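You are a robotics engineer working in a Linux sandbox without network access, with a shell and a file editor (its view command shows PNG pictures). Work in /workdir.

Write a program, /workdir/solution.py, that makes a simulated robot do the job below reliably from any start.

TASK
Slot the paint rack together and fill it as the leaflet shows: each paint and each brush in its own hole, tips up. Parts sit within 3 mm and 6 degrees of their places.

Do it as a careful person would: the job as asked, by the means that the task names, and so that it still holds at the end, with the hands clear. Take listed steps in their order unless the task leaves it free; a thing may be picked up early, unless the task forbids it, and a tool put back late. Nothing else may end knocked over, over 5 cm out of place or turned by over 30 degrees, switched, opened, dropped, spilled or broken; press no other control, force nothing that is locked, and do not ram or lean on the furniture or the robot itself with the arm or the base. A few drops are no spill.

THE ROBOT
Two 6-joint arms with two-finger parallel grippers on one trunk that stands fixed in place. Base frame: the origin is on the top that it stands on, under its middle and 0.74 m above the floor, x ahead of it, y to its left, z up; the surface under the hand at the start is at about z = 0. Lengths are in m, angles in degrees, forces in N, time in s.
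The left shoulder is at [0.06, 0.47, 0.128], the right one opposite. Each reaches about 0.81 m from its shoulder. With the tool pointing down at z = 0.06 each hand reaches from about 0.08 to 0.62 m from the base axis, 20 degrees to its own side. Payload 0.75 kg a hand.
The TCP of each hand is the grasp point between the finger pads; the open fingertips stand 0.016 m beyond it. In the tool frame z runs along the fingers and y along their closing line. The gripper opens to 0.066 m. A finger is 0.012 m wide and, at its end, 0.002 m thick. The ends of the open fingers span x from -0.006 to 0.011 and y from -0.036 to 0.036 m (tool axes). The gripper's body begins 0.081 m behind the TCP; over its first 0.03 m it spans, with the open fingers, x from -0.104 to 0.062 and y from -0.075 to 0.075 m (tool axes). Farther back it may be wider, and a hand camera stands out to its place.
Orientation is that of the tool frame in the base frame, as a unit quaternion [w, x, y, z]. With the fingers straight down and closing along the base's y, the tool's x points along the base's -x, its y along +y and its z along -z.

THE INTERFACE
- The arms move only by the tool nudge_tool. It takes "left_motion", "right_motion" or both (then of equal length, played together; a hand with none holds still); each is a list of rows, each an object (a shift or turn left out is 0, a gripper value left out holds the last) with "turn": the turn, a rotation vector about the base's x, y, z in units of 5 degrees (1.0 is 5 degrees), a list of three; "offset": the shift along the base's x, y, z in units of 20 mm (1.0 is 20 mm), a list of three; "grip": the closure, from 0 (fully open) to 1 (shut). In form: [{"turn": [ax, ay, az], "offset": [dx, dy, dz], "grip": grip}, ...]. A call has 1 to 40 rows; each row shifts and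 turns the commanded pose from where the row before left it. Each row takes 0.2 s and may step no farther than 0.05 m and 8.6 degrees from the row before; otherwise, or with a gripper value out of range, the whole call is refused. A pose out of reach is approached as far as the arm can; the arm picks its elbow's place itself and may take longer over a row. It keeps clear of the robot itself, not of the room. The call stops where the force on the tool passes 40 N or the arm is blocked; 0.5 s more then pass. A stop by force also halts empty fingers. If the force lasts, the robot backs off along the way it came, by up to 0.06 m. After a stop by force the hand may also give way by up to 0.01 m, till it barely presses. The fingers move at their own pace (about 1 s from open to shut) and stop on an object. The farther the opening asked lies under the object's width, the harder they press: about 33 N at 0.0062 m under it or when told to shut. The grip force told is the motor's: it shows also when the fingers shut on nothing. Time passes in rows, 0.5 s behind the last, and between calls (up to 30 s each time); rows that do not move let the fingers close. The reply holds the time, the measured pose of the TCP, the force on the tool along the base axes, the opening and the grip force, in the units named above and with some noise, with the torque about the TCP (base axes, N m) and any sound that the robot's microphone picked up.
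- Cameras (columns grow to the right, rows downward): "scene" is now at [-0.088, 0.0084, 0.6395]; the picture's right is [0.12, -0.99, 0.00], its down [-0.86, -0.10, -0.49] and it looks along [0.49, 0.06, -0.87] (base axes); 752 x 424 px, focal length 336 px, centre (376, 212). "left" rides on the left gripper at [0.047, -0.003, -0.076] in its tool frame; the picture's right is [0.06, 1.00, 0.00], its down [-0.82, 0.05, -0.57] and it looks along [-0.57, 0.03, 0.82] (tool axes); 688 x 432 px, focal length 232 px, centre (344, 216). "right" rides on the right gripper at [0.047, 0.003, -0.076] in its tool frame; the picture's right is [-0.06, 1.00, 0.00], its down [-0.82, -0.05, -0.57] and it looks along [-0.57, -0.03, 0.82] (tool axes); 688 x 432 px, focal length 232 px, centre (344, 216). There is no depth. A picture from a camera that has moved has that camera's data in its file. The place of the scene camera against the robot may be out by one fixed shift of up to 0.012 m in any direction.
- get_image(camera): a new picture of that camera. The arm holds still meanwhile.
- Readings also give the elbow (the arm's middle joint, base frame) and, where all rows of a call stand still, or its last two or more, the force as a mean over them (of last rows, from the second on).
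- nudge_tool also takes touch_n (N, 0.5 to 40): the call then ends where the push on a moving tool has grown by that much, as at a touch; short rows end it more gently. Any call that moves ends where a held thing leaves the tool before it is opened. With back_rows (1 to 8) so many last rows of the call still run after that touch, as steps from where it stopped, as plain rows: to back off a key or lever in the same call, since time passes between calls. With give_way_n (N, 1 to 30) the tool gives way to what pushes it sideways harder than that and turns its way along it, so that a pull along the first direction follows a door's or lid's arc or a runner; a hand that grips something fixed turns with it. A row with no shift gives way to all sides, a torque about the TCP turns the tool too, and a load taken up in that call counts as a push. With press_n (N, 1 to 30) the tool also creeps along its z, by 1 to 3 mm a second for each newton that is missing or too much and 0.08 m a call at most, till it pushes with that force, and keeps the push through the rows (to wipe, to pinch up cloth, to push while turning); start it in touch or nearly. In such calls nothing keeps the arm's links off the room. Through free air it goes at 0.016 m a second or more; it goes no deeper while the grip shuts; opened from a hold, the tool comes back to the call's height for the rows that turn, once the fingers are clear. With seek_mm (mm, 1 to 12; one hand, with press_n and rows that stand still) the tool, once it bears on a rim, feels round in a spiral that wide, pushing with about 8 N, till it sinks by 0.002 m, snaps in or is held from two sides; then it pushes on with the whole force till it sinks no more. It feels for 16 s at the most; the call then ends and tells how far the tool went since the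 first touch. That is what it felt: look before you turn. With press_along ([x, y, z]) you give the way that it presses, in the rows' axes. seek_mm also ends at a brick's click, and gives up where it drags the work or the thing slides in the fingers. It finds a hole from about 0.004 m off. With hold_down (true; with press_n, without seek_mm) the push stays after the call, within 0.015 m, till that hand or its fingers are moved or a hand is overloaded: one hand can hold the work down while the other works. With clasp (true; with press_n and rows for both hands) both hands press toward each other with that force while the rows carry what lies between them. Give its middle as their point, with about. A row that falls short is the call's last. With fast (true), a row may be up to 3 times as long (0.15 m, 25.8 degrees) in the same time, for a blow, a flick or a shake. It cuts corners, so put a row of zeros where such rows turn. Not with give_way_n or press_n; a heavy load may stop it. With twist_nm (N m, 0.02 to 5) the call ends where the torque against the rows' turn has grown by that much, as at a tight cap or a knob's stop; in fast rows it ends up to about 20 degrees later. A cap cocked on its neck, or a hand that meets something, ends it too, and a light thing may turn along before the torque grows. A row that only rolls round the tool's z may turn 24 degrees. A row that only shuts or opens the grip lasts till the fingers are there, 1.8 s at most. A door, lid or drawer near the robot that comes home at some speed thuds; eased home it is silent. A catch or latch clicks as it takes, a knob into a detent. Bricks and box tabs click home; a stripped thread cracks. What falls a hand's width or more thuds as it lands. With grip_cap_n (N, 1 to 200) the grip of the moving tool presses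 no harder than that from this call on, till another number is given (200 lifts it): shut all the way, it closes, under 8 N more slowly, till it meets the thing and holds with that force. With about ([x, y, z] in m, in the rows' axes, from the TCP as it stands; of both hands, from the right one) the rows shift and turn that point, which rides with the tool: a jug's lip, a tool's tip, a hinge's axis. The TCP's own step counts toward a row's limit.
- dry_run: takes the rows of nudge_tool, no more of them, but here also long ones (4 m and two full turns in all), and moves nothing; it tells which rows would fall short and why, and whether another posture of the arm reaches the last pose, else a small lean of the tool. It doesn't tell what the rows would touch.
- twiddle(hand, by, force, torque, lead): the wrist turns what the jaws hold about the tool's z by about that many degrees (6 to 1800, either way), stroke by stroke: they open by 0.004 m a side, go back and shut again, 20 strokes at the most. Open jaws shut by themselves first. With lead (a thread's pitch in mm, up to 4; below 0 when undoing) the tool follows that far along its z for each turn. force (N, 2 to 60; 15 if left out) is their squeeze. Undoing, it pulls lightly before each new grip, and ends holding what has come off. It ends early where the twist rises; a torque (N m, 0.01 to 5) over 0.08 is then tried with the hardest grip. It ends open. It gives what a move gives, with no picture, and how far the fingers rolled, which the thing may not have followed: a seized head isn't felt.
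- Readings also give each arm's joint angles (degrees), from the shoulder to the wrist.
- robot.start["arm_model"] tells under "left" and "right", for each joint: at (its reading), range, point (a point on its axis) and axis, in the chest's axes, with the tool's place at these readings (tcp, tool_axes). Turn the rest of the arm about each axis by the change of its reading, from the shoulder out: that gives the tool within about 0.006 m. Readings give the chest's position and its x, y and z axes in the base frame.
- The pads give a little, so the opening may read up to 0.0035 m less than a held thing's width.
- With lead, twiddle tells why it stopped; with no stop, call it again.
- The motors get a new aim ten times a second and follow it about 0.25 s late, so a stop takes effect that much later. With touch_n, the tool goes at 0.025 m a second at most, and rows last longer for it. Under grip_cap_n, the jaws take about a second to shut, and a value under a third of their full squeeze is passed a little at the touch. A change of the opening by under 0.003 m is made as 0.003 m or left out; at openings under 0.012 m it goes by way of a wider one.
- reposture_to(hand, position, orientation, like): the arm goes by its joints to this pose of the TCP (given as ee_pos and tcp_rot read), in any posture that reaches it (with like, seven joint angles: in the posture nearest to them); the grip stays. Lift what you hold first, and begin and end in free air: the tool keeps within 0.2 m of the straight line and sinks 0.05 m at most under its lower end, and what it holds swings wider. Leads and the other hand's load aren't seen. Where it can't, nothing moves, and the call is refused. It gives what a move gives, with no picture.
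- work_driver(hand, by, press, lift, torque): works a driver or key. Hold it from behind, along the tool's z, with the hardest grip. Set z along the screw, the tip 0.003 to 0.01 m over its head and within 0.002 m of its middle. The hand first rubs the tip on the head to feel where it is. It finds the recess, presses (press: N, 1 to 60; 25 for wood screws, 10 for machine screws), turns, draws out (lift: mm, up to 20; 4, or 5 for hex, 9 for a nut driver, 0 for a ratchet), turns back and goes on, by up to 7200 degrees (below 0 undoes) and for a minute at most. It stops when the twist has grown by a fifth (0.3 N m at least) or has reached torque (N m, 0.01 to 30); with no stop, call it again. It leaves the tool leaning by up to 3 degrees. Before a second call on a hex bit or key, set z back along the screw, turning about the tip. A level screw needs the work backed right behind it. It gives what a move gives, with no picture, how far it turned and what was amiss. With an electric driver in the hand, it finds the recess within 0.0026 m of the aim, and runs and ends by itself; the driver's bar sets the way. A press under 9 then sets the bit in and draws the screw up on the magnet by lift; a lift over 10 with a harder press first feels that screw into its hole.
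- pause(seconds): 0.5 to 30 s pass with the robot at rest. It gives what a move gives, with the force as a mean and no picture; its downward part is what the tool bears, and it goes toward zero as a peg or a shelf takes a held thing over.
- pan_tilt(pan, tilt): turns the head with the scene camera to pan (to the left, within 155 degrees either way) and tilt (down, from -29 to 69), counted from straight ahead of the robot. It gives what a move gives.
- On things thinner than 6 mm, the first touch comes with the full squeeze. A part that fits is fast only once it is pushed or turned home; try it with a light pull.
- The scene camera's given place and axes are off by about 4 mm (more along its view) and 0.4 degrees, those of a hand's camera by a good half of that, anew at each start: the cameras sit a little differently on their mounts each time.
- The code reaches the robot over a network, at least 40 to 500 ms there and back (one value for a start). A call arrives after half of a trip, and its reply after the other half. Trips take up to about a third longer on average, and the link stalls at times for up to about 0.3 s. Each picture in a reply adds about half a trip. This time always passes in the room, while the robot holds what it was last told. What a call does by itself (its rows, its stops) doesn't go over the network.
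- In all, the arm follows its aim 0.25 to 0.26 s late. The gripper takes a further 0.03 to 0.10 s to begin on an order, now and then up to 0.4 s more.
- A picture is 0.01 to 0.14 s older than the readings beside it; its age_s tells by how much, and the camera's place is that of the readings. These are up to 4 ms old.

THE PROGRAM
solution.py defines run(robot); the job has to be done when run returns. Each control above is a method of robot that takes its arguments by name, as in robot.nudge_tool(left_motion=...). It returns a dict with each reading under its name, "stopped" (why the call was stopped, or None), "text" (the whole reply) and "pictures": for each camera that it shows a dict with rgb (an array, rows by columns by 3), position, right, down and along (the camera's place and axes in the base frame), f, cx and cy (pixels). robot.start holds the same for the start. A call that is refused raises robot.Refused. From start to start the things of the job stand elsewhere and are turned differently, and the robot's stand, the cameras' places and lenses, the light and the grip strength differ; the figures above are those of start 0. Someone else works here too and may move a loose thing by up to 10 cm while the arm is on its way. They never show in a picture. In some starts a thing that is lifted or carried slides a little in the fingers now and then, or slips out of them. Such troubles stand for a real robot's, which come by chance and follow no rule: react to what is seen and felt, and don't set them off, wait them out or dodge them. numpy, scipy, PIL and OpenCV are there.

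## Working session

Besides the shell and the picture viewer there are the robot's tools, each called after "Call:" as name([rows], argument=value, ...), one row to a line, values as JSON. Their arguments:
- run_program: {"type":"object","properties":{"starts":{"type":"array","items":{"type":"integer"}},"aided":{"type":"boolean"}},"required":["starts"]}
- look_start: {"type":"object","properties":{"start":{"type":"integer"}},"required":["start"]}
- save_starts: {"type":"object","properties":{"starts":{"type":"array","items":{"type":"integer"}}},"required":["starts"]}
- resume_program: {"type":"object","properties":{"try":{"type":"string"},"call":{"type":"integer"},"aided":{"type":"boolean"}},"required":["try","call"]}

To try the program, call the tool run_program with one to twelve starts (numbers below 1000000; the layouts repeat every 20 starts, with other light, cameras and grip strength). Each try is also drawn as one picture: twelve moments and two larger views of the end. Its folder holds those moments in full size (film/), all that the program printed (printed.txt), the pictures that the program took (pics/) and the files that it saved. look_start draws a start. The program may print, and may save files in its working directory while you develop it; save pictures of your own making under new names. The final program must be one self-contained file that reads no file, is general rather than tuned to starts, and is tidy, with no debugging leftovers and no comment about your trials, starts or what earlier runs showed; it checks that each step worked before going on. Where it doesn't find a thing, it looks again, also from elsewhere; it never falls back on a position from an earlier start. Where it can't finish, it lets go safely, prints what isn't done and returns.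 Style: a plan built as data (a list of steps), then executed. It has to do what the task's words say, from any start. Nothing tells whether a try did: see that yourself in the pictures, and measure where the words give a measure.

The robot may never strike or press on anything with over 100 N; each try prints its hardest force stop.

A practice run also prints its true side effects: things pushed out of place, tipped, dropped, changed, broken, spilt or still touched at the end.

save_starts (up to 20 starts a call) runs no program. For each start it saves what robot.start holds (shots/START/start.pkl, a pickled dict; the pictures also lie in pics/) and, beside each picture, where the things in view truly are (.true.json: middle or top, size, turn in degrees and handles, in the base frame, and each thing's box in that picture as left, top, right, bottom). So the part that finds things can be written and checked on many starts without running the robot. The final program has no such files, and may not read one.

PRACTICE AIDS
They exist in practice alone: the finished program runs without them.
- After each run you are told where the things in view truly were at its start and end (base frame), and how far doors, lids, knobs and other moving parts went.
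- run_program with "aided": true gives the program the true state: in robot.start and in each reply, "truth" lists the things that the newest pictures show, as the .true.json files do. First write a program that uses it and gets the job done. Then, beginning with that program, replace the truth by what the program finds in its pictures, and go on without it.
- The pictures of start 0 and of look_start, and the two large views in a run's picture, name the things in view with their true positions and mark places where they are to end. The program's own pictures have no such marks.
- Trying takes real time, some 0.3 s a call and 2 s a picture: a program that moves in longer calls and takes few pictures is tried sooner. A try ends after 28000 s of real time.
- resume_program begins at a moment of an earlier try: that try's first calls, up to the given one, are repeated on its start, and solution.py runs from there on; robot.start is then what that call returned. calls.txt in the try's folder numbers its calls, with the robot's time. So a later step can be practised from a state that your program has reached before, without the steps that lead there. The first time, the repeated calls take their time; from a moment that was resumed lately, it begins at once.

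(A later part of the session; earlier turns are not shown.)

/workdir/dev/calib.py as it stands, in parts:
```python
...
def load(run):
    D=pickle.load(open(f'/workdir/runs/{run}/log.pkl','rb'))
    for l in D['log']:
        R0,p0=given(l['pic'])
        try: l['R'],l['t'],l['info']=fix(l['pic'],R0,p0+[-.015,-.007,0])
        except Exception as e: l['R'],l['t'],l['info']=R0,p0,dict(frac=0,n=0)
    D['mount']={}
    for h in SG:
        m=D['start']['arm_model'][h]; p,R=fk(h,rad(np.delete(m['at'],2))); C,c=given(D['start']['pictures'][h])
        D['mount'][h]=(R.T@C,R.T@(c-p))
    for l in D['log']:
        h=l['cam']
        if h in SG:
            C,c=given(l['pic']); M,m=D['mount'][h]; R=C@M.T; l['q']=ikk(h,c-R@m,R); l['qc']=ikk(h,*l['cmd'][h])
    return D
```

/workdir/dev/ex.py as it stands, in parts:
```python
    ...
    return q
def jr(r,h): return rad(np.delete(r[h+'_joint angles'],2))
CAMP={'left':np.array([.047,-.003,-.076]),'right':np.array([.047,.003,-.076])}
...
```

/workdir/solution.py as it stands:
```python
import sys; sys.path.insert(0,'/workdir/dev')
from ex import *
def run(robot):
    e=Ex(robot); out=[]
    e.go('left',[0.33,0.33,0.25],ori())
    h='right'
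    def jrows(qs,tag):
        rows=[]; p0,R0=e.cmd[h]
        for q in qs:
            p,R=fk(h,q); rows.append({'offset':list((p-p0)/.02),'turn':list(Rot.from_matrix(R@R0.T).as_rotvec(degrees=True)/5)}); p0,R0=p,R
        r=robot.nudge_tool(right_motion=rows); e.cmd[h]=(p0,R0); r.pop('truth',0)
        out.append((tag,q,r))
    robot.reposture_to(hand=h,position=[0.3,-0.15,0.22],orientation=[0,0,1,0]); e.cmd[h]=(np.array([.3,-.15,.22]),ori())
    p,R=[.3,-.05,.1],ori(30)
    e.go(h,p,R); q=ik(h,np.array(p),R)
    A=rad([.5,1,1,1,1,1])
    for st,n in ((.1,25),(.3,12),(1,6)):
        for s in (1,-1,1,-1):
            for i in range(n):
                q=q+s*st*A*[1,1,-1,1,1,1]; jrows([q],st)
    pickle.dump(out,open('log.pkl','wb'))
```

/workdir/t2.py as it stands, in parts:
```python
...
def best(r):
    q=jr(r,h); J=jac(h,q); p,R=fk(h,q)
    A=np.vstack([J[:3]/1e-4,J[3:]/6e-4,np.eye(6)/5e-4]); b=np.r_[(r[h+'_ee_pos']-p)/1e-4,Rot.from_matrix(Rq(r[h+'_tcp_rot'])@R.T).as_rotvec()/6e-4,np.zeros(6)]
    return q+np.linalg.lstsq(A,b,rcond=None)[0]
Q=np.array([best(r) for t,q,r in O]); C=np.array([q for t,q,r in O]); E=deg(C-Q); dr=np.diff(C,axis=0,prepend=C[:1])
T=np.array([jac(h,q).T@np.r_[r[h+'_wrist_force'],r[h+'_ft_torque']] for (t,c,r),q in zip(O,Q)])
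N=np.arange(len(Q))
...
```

View /workdir/v/a.png

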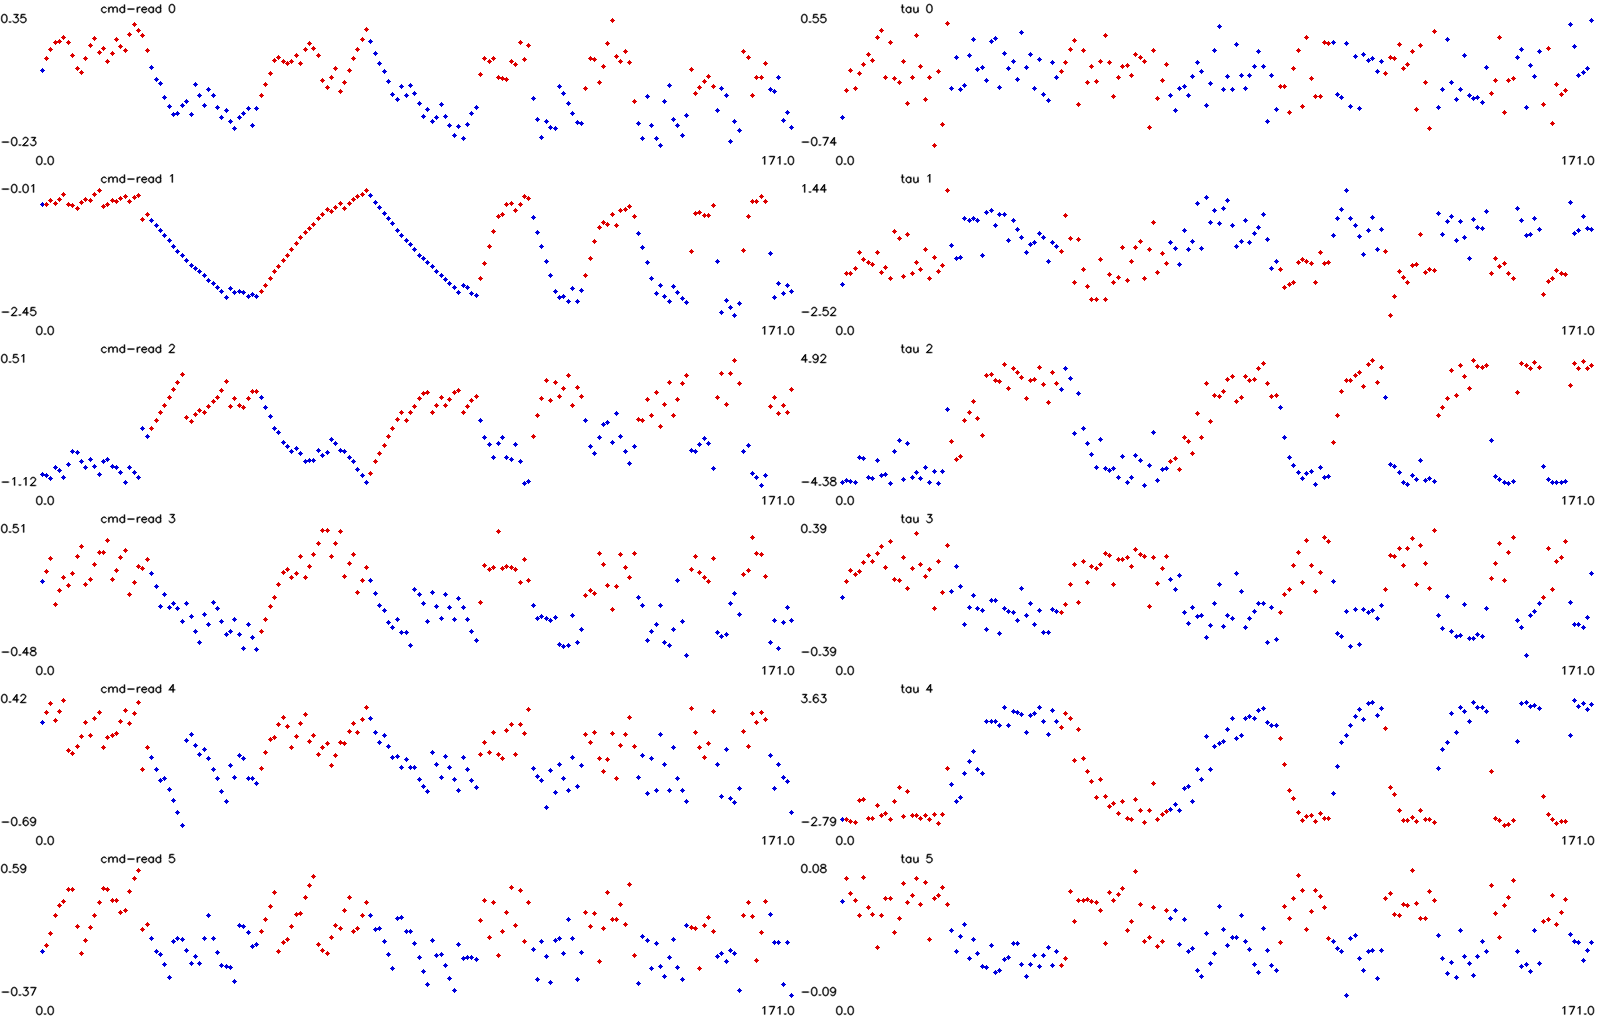

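```bash
cd /workdir
mkdir -p src; cat > src/00_head.py <<'E'
"""Slots the paint rack together and fills it as its leaflet shows.

The grid of the cutting mat tells where each camera truly is, and from that both arms are
calibrated. The parts are found by their colours and measured by their edges, on the table and in
the fingers. The leaflet is written down as a list of steps; each one is planned against a model
of the room, carried out and checked.
"""
import itertools
from dataclasses import dataclass, field

import cv2
import numpy as np
from scipy.optimize import least_squares
from scipy.spatial.transform import Rotation

MM = 0.001
DEG = np.pi / 180
X, Y, Z = np.eye(3)


class Setback(Exception):
    """Something did not go as planned; the step may be tried again."""


# ------------------------------------------------------------------------------------------------
# Poses: 4 x 4 matrices, singly or in stacks
# ------------------------------------------------------------------------------------------------

def pose(place=(0, 0, 0), axes=np.eye(3)):
    place, axes = np.asarray(place, float), np.asarray(axes, float)
    out = np.zeros(np.broadcast_shapes(place.shape[:-1], axes.shape[:-2]) + (4, 4))
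    out[..., :3, :3], out[..., :3, 3], out[..., 3, 3] = axes, place, 1
    return out


def shift(x=0.0, y=0.0, z=0.0):
    return pose((x, y, z))


def spin(axis, angle):
    """The turn about the x (0), y (1) or z (2) axis."""
    out = np.zeros(np.shape(angle) + (4, 4))
    i, j = (axis + 1) % 3, (axis + 2) % 3
    out[..., axis, axis] = out[..., 3, 3] = 1
    out[..., i, i] = out[..., j, j] = np.cos(angle)
    out[..., j, i] = np.sin(angle)
    out[..., i, j] = -out[..., j, i]
    return out


def inverse(frame):
    axes = np.swapaxes(frame[..., :3, :3], -1, -2)
    return pose(-(axes @ frame[..., :3, 3:])[..., 0], axes)


def carry(frame, points):
    """Points given in a frame, expressed in that frame's parent."""
    points = np.asarray(points, float)
    if points.ndim == 1:
        return frame[..., :3, :3] @ points + frame[..., :3, 3]
    return points @ np.swapaxes(frame[..., :3, :3], -1, -2) + frame[..., None, :3, 3]


def turn_matrix(vector):
    return Rotation.from_rotvec(vector).as_matrix()


def turn_between(first, second):
    """The rotation vector, in the parent's axes, that takes the first pose to the second."""
    relative = second[..., :3, :3] @ np.swapaxes(first[..., :3, :3], -1, -2)
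    return Rotation.from_matrix(relative).as_rotvec()


def difference(first, second):
    """Shift and rotation vector, in the parent's axes, from the first pose to the second."""
    return np.concatenate([second[..., :3, 3] - first[..., :3, 3], turn_between(first, second)], -1)


def displaced(frame, change):
    """The pose that differs from `frame` by `change`."""
    change = np.asarray(change, float)
    return pose(frame[:3, 3] + change[..., :3], turn_matrix(change[..., 3:]) @ frame[:3, :3])


def apart(first, second):
    """Distance and angle between two poses."""
    change = difference(first, second)
    return length(change[..., :3]), length(change[..., 3:])


def straight(first, second, step, turn_step=3 * DEG):
    """Poses along the straight way, without the first one."""
    distance, angle = apart(first, second)
    count = int(max(distance / step, angle / turn_step)) + 1
    return displaced(first, np.arange(1, count + 1)[:, None] / count * difference(first, second))


def on_table(x, y, heading=0.0, z=0.0):
    return shift(x, y, z) @ spin(2, heading)


def heading_of(frame):
    return np.arctan2(frame[1, 0], frame[0, 0])


def length(vectors):
    return np.linalg.norm(vectors, axis=-1)


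def unit(vectors):
    return vectors / np.maximum(length(vectors), 1e-12)[..., None]


E
cat > src/10_mat.py <<'E'
# ------------------------------------------------------------------------------------------------
# The cutting mat: its grid tells where a camera truly is
# ------------------------------------------------------------------------------------------------

GRID = 12.7 * MM
HEAVY_EVERY = 4


def reported_pose(picture):
    left, _, right = np.linalg.svd(np.array([picture[k] for k in ("right", "down", "along")]).T)
    return pose(picture["position"], left @ right)


def mat_lines(rgb):
    """Points on the mat's light lines: pixel places, normals of the lines and their strengths."""
    red, green, blue = cv2.split(cv2.GaussianBlur(rgb.astype(np.float32), (0, 0), 1))
    bluish = (blue > 1.2 * red + 4) & (green > 1.05 * red) & (blue > 1.04 * green) & (blue > 35)
    on_mat = cv2.erode(bluish.astype(np.uint8), np.ones((5, 5), np.uint8), borderValue=0) > 0
    light = cv2.GaussianBlur(np.log(rgb.astype(np.float32).sum(2) + 20), (0, 0), 1)
    du, dv, duu, dvv, duv = (cv2.Sobel(light, cv2.CV_32F, a, b) * (a + b) / 8
                             for a, b in ((1, 0), (0, 1), (2, 0), (0, 2), (1, 1)))
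    spread = np.hypot((duu - dvv) / 2, duv)
    strength = spread - (duu + dvv) / 2
    v, u = np.nonzero(on_mat & (strength > 0.004) & (np.abs(2 * spread - strength) < 0.45 * strength))
    angle = np.arctan2(-2 * duv[v, u], dvv[v, u] - duu[v, u]) / 2
    normals = np.stack([np.cos(angle), np.sin(angle)], 1)
    slope = du[v, u] * normals[:, 0] + dv[v, u] * normals[:, 1]
    to_crest = (slope / strength[v, u])[:, None] * normals
    crest = np.abs(to_crest).max(1) < 0.55
    return (np.stack([u, v], 1) + to_crest + 0.5)[crest], normals[crest], strength[v, u][crest]


def number_lines(spots, middle, family):
    """Numbers the lines of one family in a small patch; also tells which points sit on one."""
    across, along = ((spots - middle) / GRID).T[[family, 1 - family]]
    warps = np.arange(-0.24, 0.25, 0.02)
    waves = np.exp(2j * np.pi * np.outer(1 + warps, across)) @ np.exp(2j * np.pi * np.outer(along, warps))
    i, j = np.unravel_index(np.argmax(np.abs(waves)), waves.shape)
    phase = np.angle(waves[i, j]) / (2 * np.pi)
    count = (1 + warps[i]) * across + warps[j] * along - phase
    return np.round(count) + np.round(middle[family] / GRID + phase), np.abs(count - np.round(count)) < 0.15


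def camera_over_mat(picture, guess):
    """The camera's pose, counted from a crossing of heavy lines as `guess` is, or None."""
    pixels, normals, strength = mat_lines(picture["rgb"])
    rays = np.c_[(pixels - (picture["cx"], picture["cy"])) / picture["f"], np.ones(len(pixels))]
    axes, height = guess[:3, :3], guess[2, 3]
    planes = np.abs(np.c_[normals, -(normals * rays[:, :2]).sum(1)] @ axes.T)[:, :2]
    family = planes.argmax(1)
    ways = rays @ axes.T
    fall = np.maximum(-ways[:, 2], 1e-3)
    slant = np.choose(family, ways.T[:2]) / fall
    pixel_size = length(axes[family, :2] + slant[:, None] * axes[2, :2]) / fall * height / picture["f"]
    usable = (GRID / pixel_size > 4.5) & (planes.min(1) < 0.45 * planes.max(1))
    if usable.sum() < 600:
        return None
    kept = np.flatnonzero(usable & (strength > 0.35 * np.percentile(strength[usable], 75)))
    kept = np.random.default_rng(0).permutation(kept)[:6000]
    rays, family, strength, pixel_size = rays[kept], family[kept], strength[kept], pixel_size[kept]
    spots = guess[:2, 3] + ways[kept, :2] / fall[kept, None] * height

    seeds = spots[:150]
    near = length(seeds[:, None] - spots) < 35 * MM
    richness = np.minimum(*(near @ ((family == k) * np.sqrt(pixel_size)) for k in (0, 1)))
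    prior = 1 / np.array([0.03, 0.03, 0.01, 0.08, 0.08, 0.08]) ** 2
    for _ in range(3):
        seed = seeds[np.argmax(richness)]
        richness[length(seeds - seed) < 40 * MM] *= 0.1
        reach = length(spots - seed)
        numbers, weights, camera = np.zeros(len(rays)), np.zeros(len(rays)), guess
        for k in (0, 1):
            patch = (reach < 35 * MM) & (family == k)
            numbers[patch], weights[patch] = number_lines(spots[patch], seed, k)
        for radius in (0, 0, 0.045, 0.06, 0.085, 0.12, 0.18, 0.3, 2, 2, 2):
            ways = rays @ camera[:3, :3].T
            slant = -np.choose(family, ways.T[:2]) / ways[:, 2]
            across = camera[family, 3] + camera[2, 3] * slant
            if radius:
                numbers = np.round(across / GRID)
            miss = (across - numbers * GRID) / pixel_size
            if radius:
                weights = (reach < radius) / (1 + (miss / (0.5 if radius > 1 else 1)) ** 2) ** 2
            by_shift = np.c_[family == 0, family == 1, slant]
            by_turn = np.cross(ways, by_shift) * (-camera[2, 3] / ways[:, 2:])
            slopes = np.c_[by_shift, by_turn] / pixel_size[:, None]
            weighted = slopes.T * weights
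            camera = displaced(camera, np.linalg.solve(weighted @ slopes + np.diag(prior),
                                                       -weighted @ miss - prior * difference(guess, camera)))
        hits = np.abs(miss) < 0.7
        if hits.mean() > 0.7:
            break
    else:
        return None

    period = GRID * HEAVY_EVERY
    for k in (0, 1):
        lines = [strength[hits & (family == k) & (numbers % HEAVY_EVERY == n)] for n in range(HEAVY_EVERY)]
        if min(map(len, lines)) < 10:
            return None
        camera[k, 3] -= GRID * np.argmax([np.log(line).mean() for line in lines])
        camera[k, 3] += period * np.round((guess[k, 3] - camera[k, 3]) / period)
    return camera


class Mat:
    """The frame that everything is measured in: fixed to the mat, and close to the base frame."""

    def __init__(self, pictures):
        period = GRID * HEAVY_EVERY
        phases = np.zeros(2, complex)
        for picture in pictures:
            reported = reported_pose(picture)
            found = camera_over_mat(picture, reported)
            if found is not None:
                phases += np.exp(2j * np.pi * (reported - found)[:2, 3] / period)
        self.crossing = shift(*np.angle(phases) / (2 * np.pi) * period)

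    def locate(self, picture, guess):
        found = camera_over_mat(picture, inverse(self.crossing) @ guess)
        return None if found is None else self.crossing @ found


E
cat > src/20_arm.py <<'E'
# ------------------------------------------------------------------------------------------------
# An arm: its links, how it truly differs from its readings, and how its soft joints follow
# ------------------------------------------------------------------------------------------------

UPPER_ARM, ELBOW_CRANK, FOREARM, WRIST_TO_TCP = 0.3, 0.05955, 0.3, 0.1997
JOINT_LOW = np.array([-60, -95, 24, -168, -98, -170]) * DEG
JOINT_HIGH = np.array([150, 66, 165, 168, 122, 170]) * DEG
FULL_OPENING = 0.066
FINGERS_DOWN = spin(1, np.pi)

# Spread of: the stand's shift and tilt, the joints' zeros, the camera's shift and turn on its mount.
ERROR_SPREAD = np.r_[np.array([8, 8, 2]) * MM, np.array([0.5, 0.5, 0.8, 0.6, 0.6, 2.5, 2.5, 3]) * DEG,
                     np.array([1.5, 1.5, 4]) * MM, np.array([0.15, 0.15, 0.15]) * DEG]


class Arm:
    def __init__(self, side, start):
        model = start["arm_model"][side]
        self.side = side
        self.sign = 1 if side == "right" else -1
        self.shoulder = np.add(model["point"][1], (0, 0, start["chest position"][2]))
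        self.joints = np.delete(model["at"], 2) * DEG
        self.reported_mount = inverse(self.read_pose(self.joints)) @ reported_pose(start["pictures"][side])
        self.aim = self.read_pose(self.joints)
        self.trim = np.zeros((2, 6))
        self.opening = self.asked_opening = start[side + "_width"]
        self.force = np.zeros(3)
        self.held = self.in_hand = None
        self.sightings = []
        self.set_errors(np.zeros(len(ERROR_SPREAD)))

    def set_errors(self, errors):
        self.errors = errors
        self.stand = pose(self.shoulder + errors[:3], turn_matrix([*errors[3:5], 0]))
        self.zeros = errors[5:11]
        self.mount = self.reported_mount @ pose(errors[11:14], turn_matrix(errors[14:17]))

    def links(self, joints):
        """The frames of the upper arm, the forearm and the tool, counted from the shoulder."""
        waist, lift, elbow, roll, bend, twist = np.moveaxis(joints, -1, 0)
        upper = spin(2, self.sign * waist) @ spin(1, lift)
        fore = upper @ shift(ELBOW_CRANK, 0, UPPER_ARM) @ spin(1, elbow)
        wrist = fore @ shift(z=FOREARM) @ spin(2, self.sign * roll) @ spin(1, bend)
        return upper, fore, wrist @ spin(2, self.sign * twist) @ shift(z=WRIST_TO_TCP)

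    def solve(self, tool):
        """Joint angles for a tool pose counted from the shoulder; a stretched arm if it is too far."""
        wrist = carry(tool, (0, 0, -WRIST_TO_TCP))
        upper, span = np.hypot(UPPER_ARM, ELBOW_CRANK), length(wrist)
        waist = np.arctan2(wrist[..., 1], wrist[..., 0])
        slope = np.arctan2(length(wrist[..., :2]), wrist[..., 2])
        at_shoulder = np.arccos(np.clip((upper ** 2 + span ** 2 - FOREARM ** 2) / (2 * upper * span), -1, 1))
        at_wrist = np.arccos(np.clip((FOREARM ** 2 + span ** 2 - upper ** 2) / (2 * FOREARM * span), -1, 1))
        lift = slope - at_shoulder - np.arctan2(ELBOW_CRANK, UPPER_ARM)
        rest = spin(1, -slope - at_wrist) @ spin(2, -waist) @ tool
        return np.stack([self.sign * waist, lift, slope + at_wrist - lift,
                         self.sign * np.arctan2(rest[..., 1, 2], rest[..., 0, 2]),
                         np.arccos(np.clip(rest[..., 2, 2], -1, 1)),
                         self.sign * np.arctan2(rest[..., 2, 1], -rest[..., 2, 0])], -1)

    def read_pose(self, joints):
        return pose(self.shoulder) @ self.links(joints)[2]

    def read_joints(self, tool):
        return self.solve(pose(-self.shoulder) @ tool)

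    def tool_at(self, joints):
        """Where the tool truly is when the joints read so."""
        return self.stand @ self.links(joints + self.zeros)[2]

    def joints_for(self, tool):
        """What the joints read when the tool truly is there."""
        return self.solve(inverse(self.stand) @ tool) - self.zeros

    @property
    def tool(self):
        return self.tool_at(self.joints)

    @staticmethod
    def within_range(joints):
        return ((joints > JOINT_LOW) & (joints < JOINT_HIGH)).all(-1)

    def take_readings(self, reply):
        """Joins the joint angles with the finer reading of the tool's pose."""
        joints = np.delete(reply[self.side + "_joint angles"], 2) * DEG
        w, *vector = reply[self.side + "_tcp_rot"]
        read = pose(reply[self.side + "_ee_pos"], Rotation.from_quat([*vector, w]).as_matrix())
        here, noise = self.read_pose(joints), np.repeat([1e-4, 8e-4], 3)
        slopes = difference(here, self.read_pose(joints + 1e-5 * np.eye(6))) / 1e-5 / noise
        self.joints = joints + np.linalg.solve(slopes @ slopes.T + np.eye(6) / 5e-4 ** 2,
                                               slopes @ (difference(here, read) / noise))
        self.opening = reply[self.side + "_width"]
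        self.force = np.array(reply[self.side + "_wrist_force"])

    def joints_in(self, picture):
        return self.read_joints(reported_pose(picture) @ inverse(self.reported_mount))

    def calibrate(self, joints, camera):
        """Adds a true pose of the hand's camera and fits the arm's errors to all of them."""
        self.sightings.append((joints, camera))
        all_joints, cameras = map(np.array, zip(*self.sightings))
        noise = np.repeat([0.2 * MM, 0.04 * DEG], 3)

        def misfit(scaled):
            self.set_errors(scaled * ERROR_SPREAD)
            return np.r_[(difference(self.tool_at(all_joints) @ self.mount, cameras) / noise).ravel(), scaled]

        fit = least_squares(misfit, self.errors / ERROR_SPREAD, loss="soft_l1", f_scale=3, max_nfev=15)
        self.set_errors(fit.x * ERROR_SPREAD)

    def dead_band(self, joints):
        """How far the aim has to lie from each joint to move it down (first row) or up in angle."""
        wrist = carry(self.links(joints)[1], (0, 0, FOREARM))
        lever = length(wrist[:2]) / 0.5
        return np.array([[-0.15, -0.1 - 1.7 * lever, -0.85, -0.2, -0.3, -0.15],
                         [0.15, 0.2 - 0.4 * lever, 0.05, 0.2, 0.2, 0.15]]) * DEG + self.trim


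E
cat > build.py <<'E'
import glob,sys
s=''.join(open(f).read() for f in sorted(glob.glob('/workdir/src/*.py')))
open('/workdir/dev/core.py','w').write(s)
for x in sys.argv[1:]: s+='\n\n'+open(f'/workdir/dev/{x}.py').read()
open('/workdir/solution.py','w').write(s.rstrip('\n')+'\n')
print(len(s.splitlines()),'lines')
E
cat > dev/x_rig.py <<'E'
import pickle,time
np.set_printoptions(suppress=True,linewidth=200,legacy='1.25')
def ori(yaw=0,pitch=0,roll=0): return spin(2,yaw*DEG)@spin(1,-pitch*DEG)@spin(0,roll*DEG)@FINGERS_DOWN
def P(p,*a): return pose(p)@ori(*a)
class XRig:
    def __init__(s,robot):
        s.robot=robot; st=robot.start; s.mat=Mat(st['pictures'].values()); s.mat.crossing=shift(.0148,.007); s.log=[]
        s.arms={h:Arm(h,st) for h in('left','right')}; s.L,s.R=s.arms.values()
        s.truth=st.get('truth')
        for h in s.arms: s.see(h,st['pictures'][h])
    def T(s,name,i=0):
        t=[t for t in s.truth if name in t['name']][i]; return on_table(*t['centre'][:2],t['yaw']*DEG)
    def see(s,c,pic=None,tag='',cal=True):
        if pic is None:
            r=s.robot.get_image(camera=c); pic=r['pictures'][c]; s.truth=r.get('truth') or s.truth
        a=s.arms.get(c); q=None
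        if a: q=a.joints_in(pic); g=a.tool_at(q)@a.mount
        else: g=reported_pose(pic)
        f=s.mat.locate(pic,g)
        if a and f is not None and cal:
            d=difference(g,f)
            if len(a.sightings)<4 or length(d[:3])<.005: a.calibrate(q,f)
            g=a.tool_at(q)@a.mount
        s.log.append(dict(cam=c,pic=pic,tag=tag,fix=f,model=g,tool={h:a.tool for h,a in s.arms.items()},open={h:a.opening for h,a in s.arms.items()},mount={h:a.mount for h,a in s.arms.items()},truth=s.truth))
    def send(s,a,aims,grip=None,**kw):
        rows=[]
        for T in aims:
            d=difference(a.aim,T); a.aim=T; rows.append({'offset':list(d[:3]/.02),'turn':list(d[3:]/DEG/5)})
            if grip is not None: rows[-1]['grip']=1-grip/FULL_OPENING
        for i in range(0,len(rows),40):
            r=s.robot.nudge_tool(**{a.side+'_motion':rows[i:i+40]},**kw)
            for b in s.arms.values(): b.take_readings(r)
            if r['stopped'] or 'short' in r['text']:
                print('STOP',r['stopped'],[l for l in r['text'].split('\n') if 'short' in l]); a.aim=a.read_pose(a.joints); break
        return r
    def follow(s,a,Q,**kw):
        assert a.within_range(Q).all(),np.round(Q[-1]/DEG)
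        lead=a.read_joints(a.aim)-a.joints; prev=a.joints; out=[]
        for q in Q:
            lo,hi=a.dead_band(q); lead=np.clip(lead+8*(q-prev),lo,hi); prev=q; out.append(q+lead)
        return s.send(a,a.read_pose(np.array(out)),**kw)
    def line(s,a,T,step=.01,**kw): return s.follow(a,a.joints_for(straight(a.tool,T,step)),**kw)
    def go(s,a,T,**kw):
        q=a.joints_for(T); d,an=apart(a.tool,T); n=int(max(d/.02,an/4.5/DEG,np.abs(q-a.joints).max()/4.5/DEG))+2
        u=(1-np.cos(np.arange(1,n+1)/n*np.pi))/2
        return s.follow(a,a.joints+u[:,None]*(q-a.joints),**kw)
    def settle(s,a,T,n=3):
        for i in range(n):
            if apart(a.tool,T)[0]<.001: break
            q=a.joints_for(T); s.send(a,[a.read_pose(a.read_joints(a.aim)+q-a.joints)])
    def grip(s,a,w): return s.send(a,[a.aim],grip=w)
    def warm(s):
        for a in s.arms.values():
            g=-a.sign
            for x,y,z,*o in ((.3,.12,.24,-60,-15,15),(.2,.14,.2,10,10,0),(.14,.2,.2,-130,-10,-15),(.33,.3,.2,-120,-20,10),(.36,.4,.25,40,-25,0),(.33,.32,.25,-30,0,0)):
                s.go(a,P([x,g*y,z],g*o[0],o[1],g*o[2])); s.see(a.side)
            print(np.round(a.errors/ERROR_SPREAD,2))
    def save(s): pickle.dump(s.log,open('log.pkl','wb')); print('\n'*3000)
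E
cat > dev/x_geo.py <<'E'
def run(robot):
    s=XRig(robot); L,R=s.L,s.R
    try: body(s,L,R)
    finally: s.save()
def view(s,a,target,dist,O,tag,row=-.4):
    ray=a.mount[:3,:3]@unit(np.array([0,row,1.])); T=pose(np.array(target)-O[:3,:3]@(a.mount[:3,3]+ray*dist))@O
    if a.within_range(a.joints_for(T)): s.go(a,T); s.see(a.side,tag=tag)
    else: print('skip',tag,np.round(a.joints_for(T)/DEG))
def body(s,L,R):
    s.warm(); s.see('scene',tag='scene')
    B=s.T('base'); U=s.T('upper'); Lo=s.T('lower'); Ri=s.T('riser'); S=[s.T('side',i) for i in (0,1)]; S.sort(key=lambda t:t[0,3]); K=s.T('back')
    s.go(R,P([.33,-.1,.2],60))
    for p in ([.08,.04,.01],[.08,-.04,.01]):
        for yaw in (20,110): view(s,R,carry(B,p),.17,ori(yaw),'base')
    view(s,R,carry(B,[0,0,0]),.2,ori(10),'base')
    s.go(R,P([.33,-.1,.2],60))
    for x in (-.06,.06): view(s,R,carry(U,[x,0,.02]),.13,ori(0),'upper')
    view(s,R,carry(U,[0,-.04,.0]),.2,ori(0),'rest')
    view(s,R,[.52,-.33,.08],.17,ori(-10,35),'brush',-.1)
    view(s,R,[.52,-.33,.08],.17,ori(20,35),'brush',-.1)
    s.go(R,P([.25,-.25,.2],60))
    for x in (-.06,.04): view(s,R,carry(Lo,[x,0,.006]),.13,ori(120),'lower')
    s.go(R,P([.15,-.25,.2],60))
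    view(s,R,[.225,-.124,.04],.14,ori(70,30),'bottle',-.2)
    s.go(R,P([.25,-.2,.2],80))
    # side panel, held up before the right camera
    for name,F,z in (('side',S[0]@spin(2,np.pi/2),.05),('back',K,.09)):
        G=F@shift(z=z)@FINGERS_DOWN
        if G[1,0]<0: G=G@spin(2,np.pi)
        s.go(L,shift(z=.1)@G,grip=.025); s.line(L,shift(z=.05)@G); s.settle(L,shift(z=.05)@G); s.see('left',tag=name+'_pre'); s.line(L,G,.005); s.settle(L,G); print(difference(L.tool,G)*1000)
        r=s.grip(L,0); print(L.opening,r['left_gripper_force']); G=L.tool
        s.line(L,shift(z=.14)@G); s.see('left',tag=name+'_held')
        s.go(L,P([.27,.08,.24],0))
        c=carry(L.tool,[0,0,.015 if name=='side' else .04])
        for dx,yaw in ((0,90),(.04,75),(-.04,105)):
            view(s,R,c+[dx*(1 if name=='side' else 2),0,0],.15,ori(yaw,55),name+'_side',-.35)
        s.go(R,P([.25,-.2,.2],80))
        s.go(L,shift(z=.14)@G); s.line(L,shift(z=.03)@G); s.settle(L,shift(z=.026)@G,6); s.line(L,shift(z=.002)@G,.003); print(difference(L.tool,G)*1000); s.grip(L,.025); s.line(L,shift(z=.1)@G)
    s.go(L,P([.25,.22,.2],-80),grip=.066)
    G=Ri@shift(z=.025)@FINGERS_DOWN
    if G[1,0]>0: G=G@spin(2,np.pi)
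    s.go(R,shift(z=.1)@G); s.see('right',tag='riser'); s.line(R,G,.005); s.settle(R,G); r=s.grip(R,0); print(R.opening); G=R.tool
    s.line(R,shift(z=.15)@G); s.see('right',tag='riser_held')
    s.go(R,P([.25,-.03,.27],0,0,80))
    c=carry(R.tool,[0,0,.025])
    for dx in (0,.05,-.05): view(s,L,c+[dx,0,0],.14,ori(-90,55),'riser_under',-.35)
    s.go(L,P([.25,.22,.2],-80))
    s.go(R,shift(z=.15)@G); s.line(R,G); s.grip(R,.066); s.line(R,shift(z=.15)@G)
    # the right gripper, seen by the left camera
    for w in (.066,.02):
        for yaw in (-90,-45,0,45,90,135,180):
            s.go(R,P([.27,-.08,.15],yaw),grip=w)
            if yaw==-90: view(s,L,carry(R.tool,[0,0,-.06]),.3,ori(-90,50),'x',-.3)
            s.see('left',tag='hand'); s.see('scene',tag='hand'); s.see('right',tag='own')
E
python3 build.py x_rig x_geo
```

```text
470 lines
```

Call:
run_program(starts=[7], aided=true)

```text
start 7: the program ran to its end; ended at 388 s after 197 calls; force stops 0; side effects: none; picture: runs/009_start7/film.png
truly, at the start (base frame, m): slotted rack base middle [0.354, -0.009, 0.011], turned -86.0 degrees; riser block middle [0.21, -0.264, 0.015], turned -94.0 degrees; stepped side panel middle [0.35, 0.212, 0.046], turned -180.0 degrees; stepped side panel middle [0.308, 0.212, 0.046], turned -180.0 degrees; notched back panel middle [0.392, 0.212, 0.055], turned -90.0 degrees; upper hole plate middle [0.385, -0.259, 0.017], turned -94.0 degrees; lower hole plate middle [0.058, -0.208, 0.003], turned 76.0 degrees; black paint dropper middle [0.238, 0.122, 0.04], turned 150.0 degrees; grey paint dropper middle [0.289, 0.319, 0.04], turned 62.0 degrees; white paint dropper middle [0.223, -0.052, 0.04], turned -33.0 degrees; yellow paint dropper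 middle [0.235, 0.354, 0.04], turned -8.0 degrees; brown paint dropper middle [0.225, -0.124, 0.04], turned 128.0 degrees; green paint dropper middle [0.23, 0.183, 0.04], turned -15.0 degrees; short orange brush middle [0.516, -0.354, 0.074], turned -99.0 degrees; short teal brush middle [0.524, -0.303, 0.074], turned -99.0 degrees; slotted parts holder middle [0.35, 0.212, 0.013], turned -90.0 degrees
truly, at the end (base frame, m): slotted rack base middle [0.354, -0.009, 0.011], turned -86.0 degrees; riser block middle [0.209, -0.265, 0.015], turned -95.0 degrees; stepped side panel middle [0.349, 0.213, 0.046], turned -180.0 degrees; stepped side panel middle [0.307, 0.212, 0.046], turned -180.0 degrees; notched back panel middle [0.39, 0.211, 0.055], turned -90.0 degrees; upper hole plate middle [0.385, -0.259, 0.017], turned -94.0 degrees; lower hole plate middle [0.058, -0.208, 0.003], turned 76.0 degrees; black paint dropper middle [0.238, 0.122, 0.04], turned 150.0 degrees; grey paint dropper middle [0.289, 0.319, 0.04], turned 62.0 degrees; white paint dropper middle [0.223, -0.052, 0.04], turned -33.0 degrees; yellow paint dropper middle [0.235, 0.354, 0.04], turned -8.0 degrees; brown paint dropper middle [0.225, -0.124, 0.04], turned 128.0 degrees; green paint dropper middle [0.23, 0.183, 0.04], turned -15.0 degrees; short orange brush middle [0.516, -0.354, 0.074], turned -99.0 degrees; short teal brush middle [0.524, -0.303, 0.074], turned -99.0 degrees; ribbed parts rest middle [0.346, -0.256, 0.007], turned -94.0 degrees
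```

```bash
cd /workdir; grep . runs/009*/printed.txt
```

```text
[-0.49 -0.01  0.02  0.17  0.61  0.18 -0.54  0.06 -0.31 -0.41 -0.49 -0.13 -0.15  0.1   0.33 -0.12 -0.04]
[ 0.96 -0.11 -0.13  0.24 -0.89 -1.04  0.4   0.7   0.98  0.79 -0.96 -0.75 -1.82 -1.13  0.2   0.22  0.18]
[ 0.18681631  0.27394945  1.38558834 -5.44151826 -3.66048546  2.02067777]
0.0055 22.7
[ 0.00513331  0.10606829 -9.19804602 13.75188948 -9.77125698  3.63020575]
[ 2.26660991 -0.88236531  1.8646361  -7.13900074 -5.32110586 -3.7420214 ]
0.0055 23.1
[ -0.2353085    0.80041006  -8.56762824  15.69927541 -14.26041848   1.1803267 ]
0.0398
```

```bash
cd /workdir
cat > dev/rect.py <<'E'
import sys,pickle; sys.path.insert(0,'/workdir/dev')
from core import *
np.set_printoptions(suppress=True,linewidth=200,legacy='1.25')
def cam(l): return l['fix'] if l['fix'] is not None and (l['cam']=='scene' or apart(l['fix'],l['model'])[0]<.002) else l['model']
def proj(l,W):
    c=carry(inverse(cam(l)),W.reshape(-1,3)); P=l['pic']; uv=c[:,:2]/np.maximum(c[:,2:],1e-3)*P['f']+(P['cx']-.5,P['cy']-.5)
    return uv.reshape(W.shape[:-1]+(2,))
def rect(l,F,xr,yr,sc=6,tick=10,gamma=1):
    xs=np.arange(xr[0],xr[1],1/sc); ys=np.arange(yr[1],yr[0],-1/sc); A,B=np.meshgrid(xs,ys)
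    W=carry(F,np.stack([A,B,0*A],-1).reshape(-1,3)*MM).reshape(A.shape+(3,)); uv=proj(l,W).astype('f')
    im=cv2.remap(l['pic']['rgb'],uv[...,0],uv[...,1],cv2.INTER_CUBIC)[:,:,::-1].copy()
    im=(255*(im/255)**gamma).astype(np.uint8)
    if tick:
        for x in range(-300,300,tick):
            u=int(round((x-xr[0])*sc)); cv2.putText(im,str(x),(u-8,10),0,.35,(0,255,255),1)
            for y in range(-300,300,tick):
                v=int(round((yr[1]-y)*sc)); cv2.circle(im,(u,v),1,(0,0,255),-1)
                if x==0: cv2.putText(im,str(y),(0,v+4),0,.35,(0,255,255),1)
    return im
def tile(ims,n,f='/workdir/v/a.jpg'):
    h=max(i.shape[0] for i in ims); w=max(i.shape[1] for i in ims)
    ims=[np.pad(i,((0,h-i.shape[0]),(0,w-i.shape[1]),(0,0))) for i in ims]; ims+=[ims[0]*0]*(-len(ims)%n)
    cv2.imwrite(f,np.vstack([np.hstack(ims[i:i+n]) for i in range(0,len(ims),n)]),[1,92])
E
cat > t1.py <<'E'
from dev.rect import *
L=pickle.load(open('runs/009_start7/log.pkl','rb'))
print([(i,l['tag'],l['fix'] is not None and round(apart(l['fix'],l['model'])[0]*1000,1)) for i,l in enumerate(L)][12:50])
F=lambda l:l['tool']['left']@pose([0,0,0],np.array([X,-Z,Y]).T)
def face(l):
    f=F(l); return f@shift(z=.003*np.sign(carry(inverse(f),cam(l)[:3,3])[2]))
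tile([rect(l,face(l),(-70,70),(-55,45),6,gamma=.7) for l in L if l['tag']=='side_side']+[rect(l,face(l),(-105,105),(-100,25),4,gamma=.7) for l in L if l['tag']=='back_side'][:1],2)
E
python3 t1.py
```

```text
[(12, '', 0.1), (13, '', 0.2), (14, 'scene', 10.2), (15, 'base', 0.2), (16, 'base', 0.2), (17, 'base', 0.2), (18, 'base', 0.3), (19, 'base', 0.2), (20, 'upper', 0.2), (21, 'upper', 0.2), (22, 'rest', 0.2), (23, 'brush', 0.2), (24, 'brush', 0.1), (25, 'lower', 0.4), (26, 'lower', 0.2), (27, 'bottle', 0.1), (28, 'side_pre', 0.2), (29, 'side_held', 0.2), (30, 'side_side', 0.9), (31, 'side_side', 0.2), (32, 'side_side', 0.3), (33, 'back_pre', 0.1), (34, 'back_held', 0.2), (35, 'back_side', 0.7), (36, 'back_side', 1.6), (37, 'back_side', 0.5), (38, 'riser', 0.3), (39, 'riser_held', 0.1), (40, 'riser_under', 0.6), (41, 'riser_under', 0.2), (42, 'riser_under', 0.4), (43, 'x', 0.8), (44, 'hand', 0.4), (45, 'hand', 10.1), (46, 'own', 0.1), (47, 'hand', 0.6), (48, 'hand', 10.0), (49, 'own', 0.1)]
```

View /workdir/v/a.jpg

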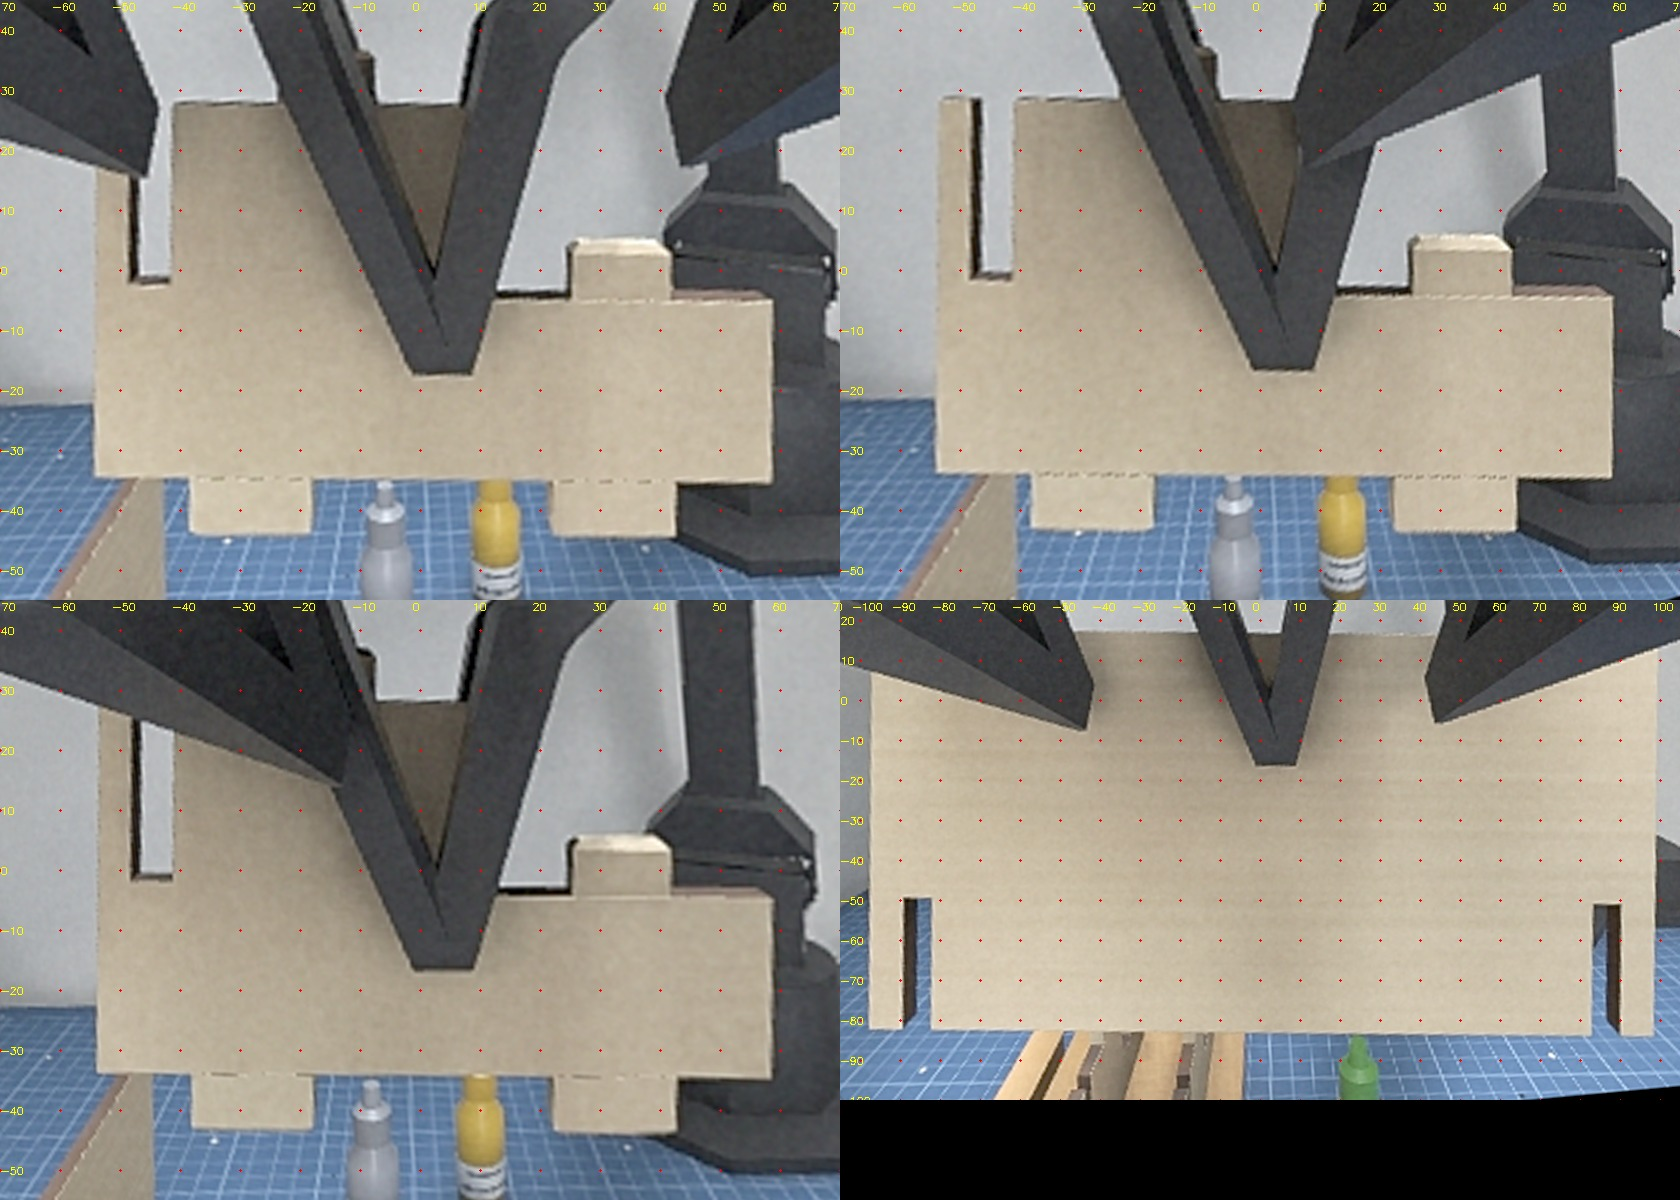

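```bash
cd /workdir; cat > t1.py <<'E'
from dev.rect import *
L=pickle.load(open('runs/009_start7/log.pkl','rb'))
B=on_table(.354,-.009,-86*DEG,.01); U=on_table(.385,-.259,-94*DEG,.02); Lo=on_table(.058,-.208,76*DEG,.006)
ims=[rect(L[15],B,(40,110),(-70,70),5.5),rect(L[18],B,(40,110),(-70,70),5.5),rect(L[19],B,(-110,-40),(-70,70),5.5),rect(L[19],B,(40,110),(-70,70),5.5)]
a=np.hstack(ims)
b=np.hstack([rect(L[20],U,(-105,23),(-28,28),6),rect(L[26],Lo,(-23,105),(-28,28),6)])
Ri=lambda l:l['tool']['right']@shift(z=.025)
c=np.hstack([rect(L[40],Ri(L[40]),(-96,96),(-30,30),4,gamma=.6),rect(L[41],Ri(L[41]),(-96,96),(-30,30),4,gamma=.6)])
w=min(x.shape[1] for x in (a,b,c))
cv2.imwrite('v/a.jpg',np.vstack([x[:,:w] for x in (a,b,c)]),[1,92])
E
python3 t1.py
```

```text
(no output)
```

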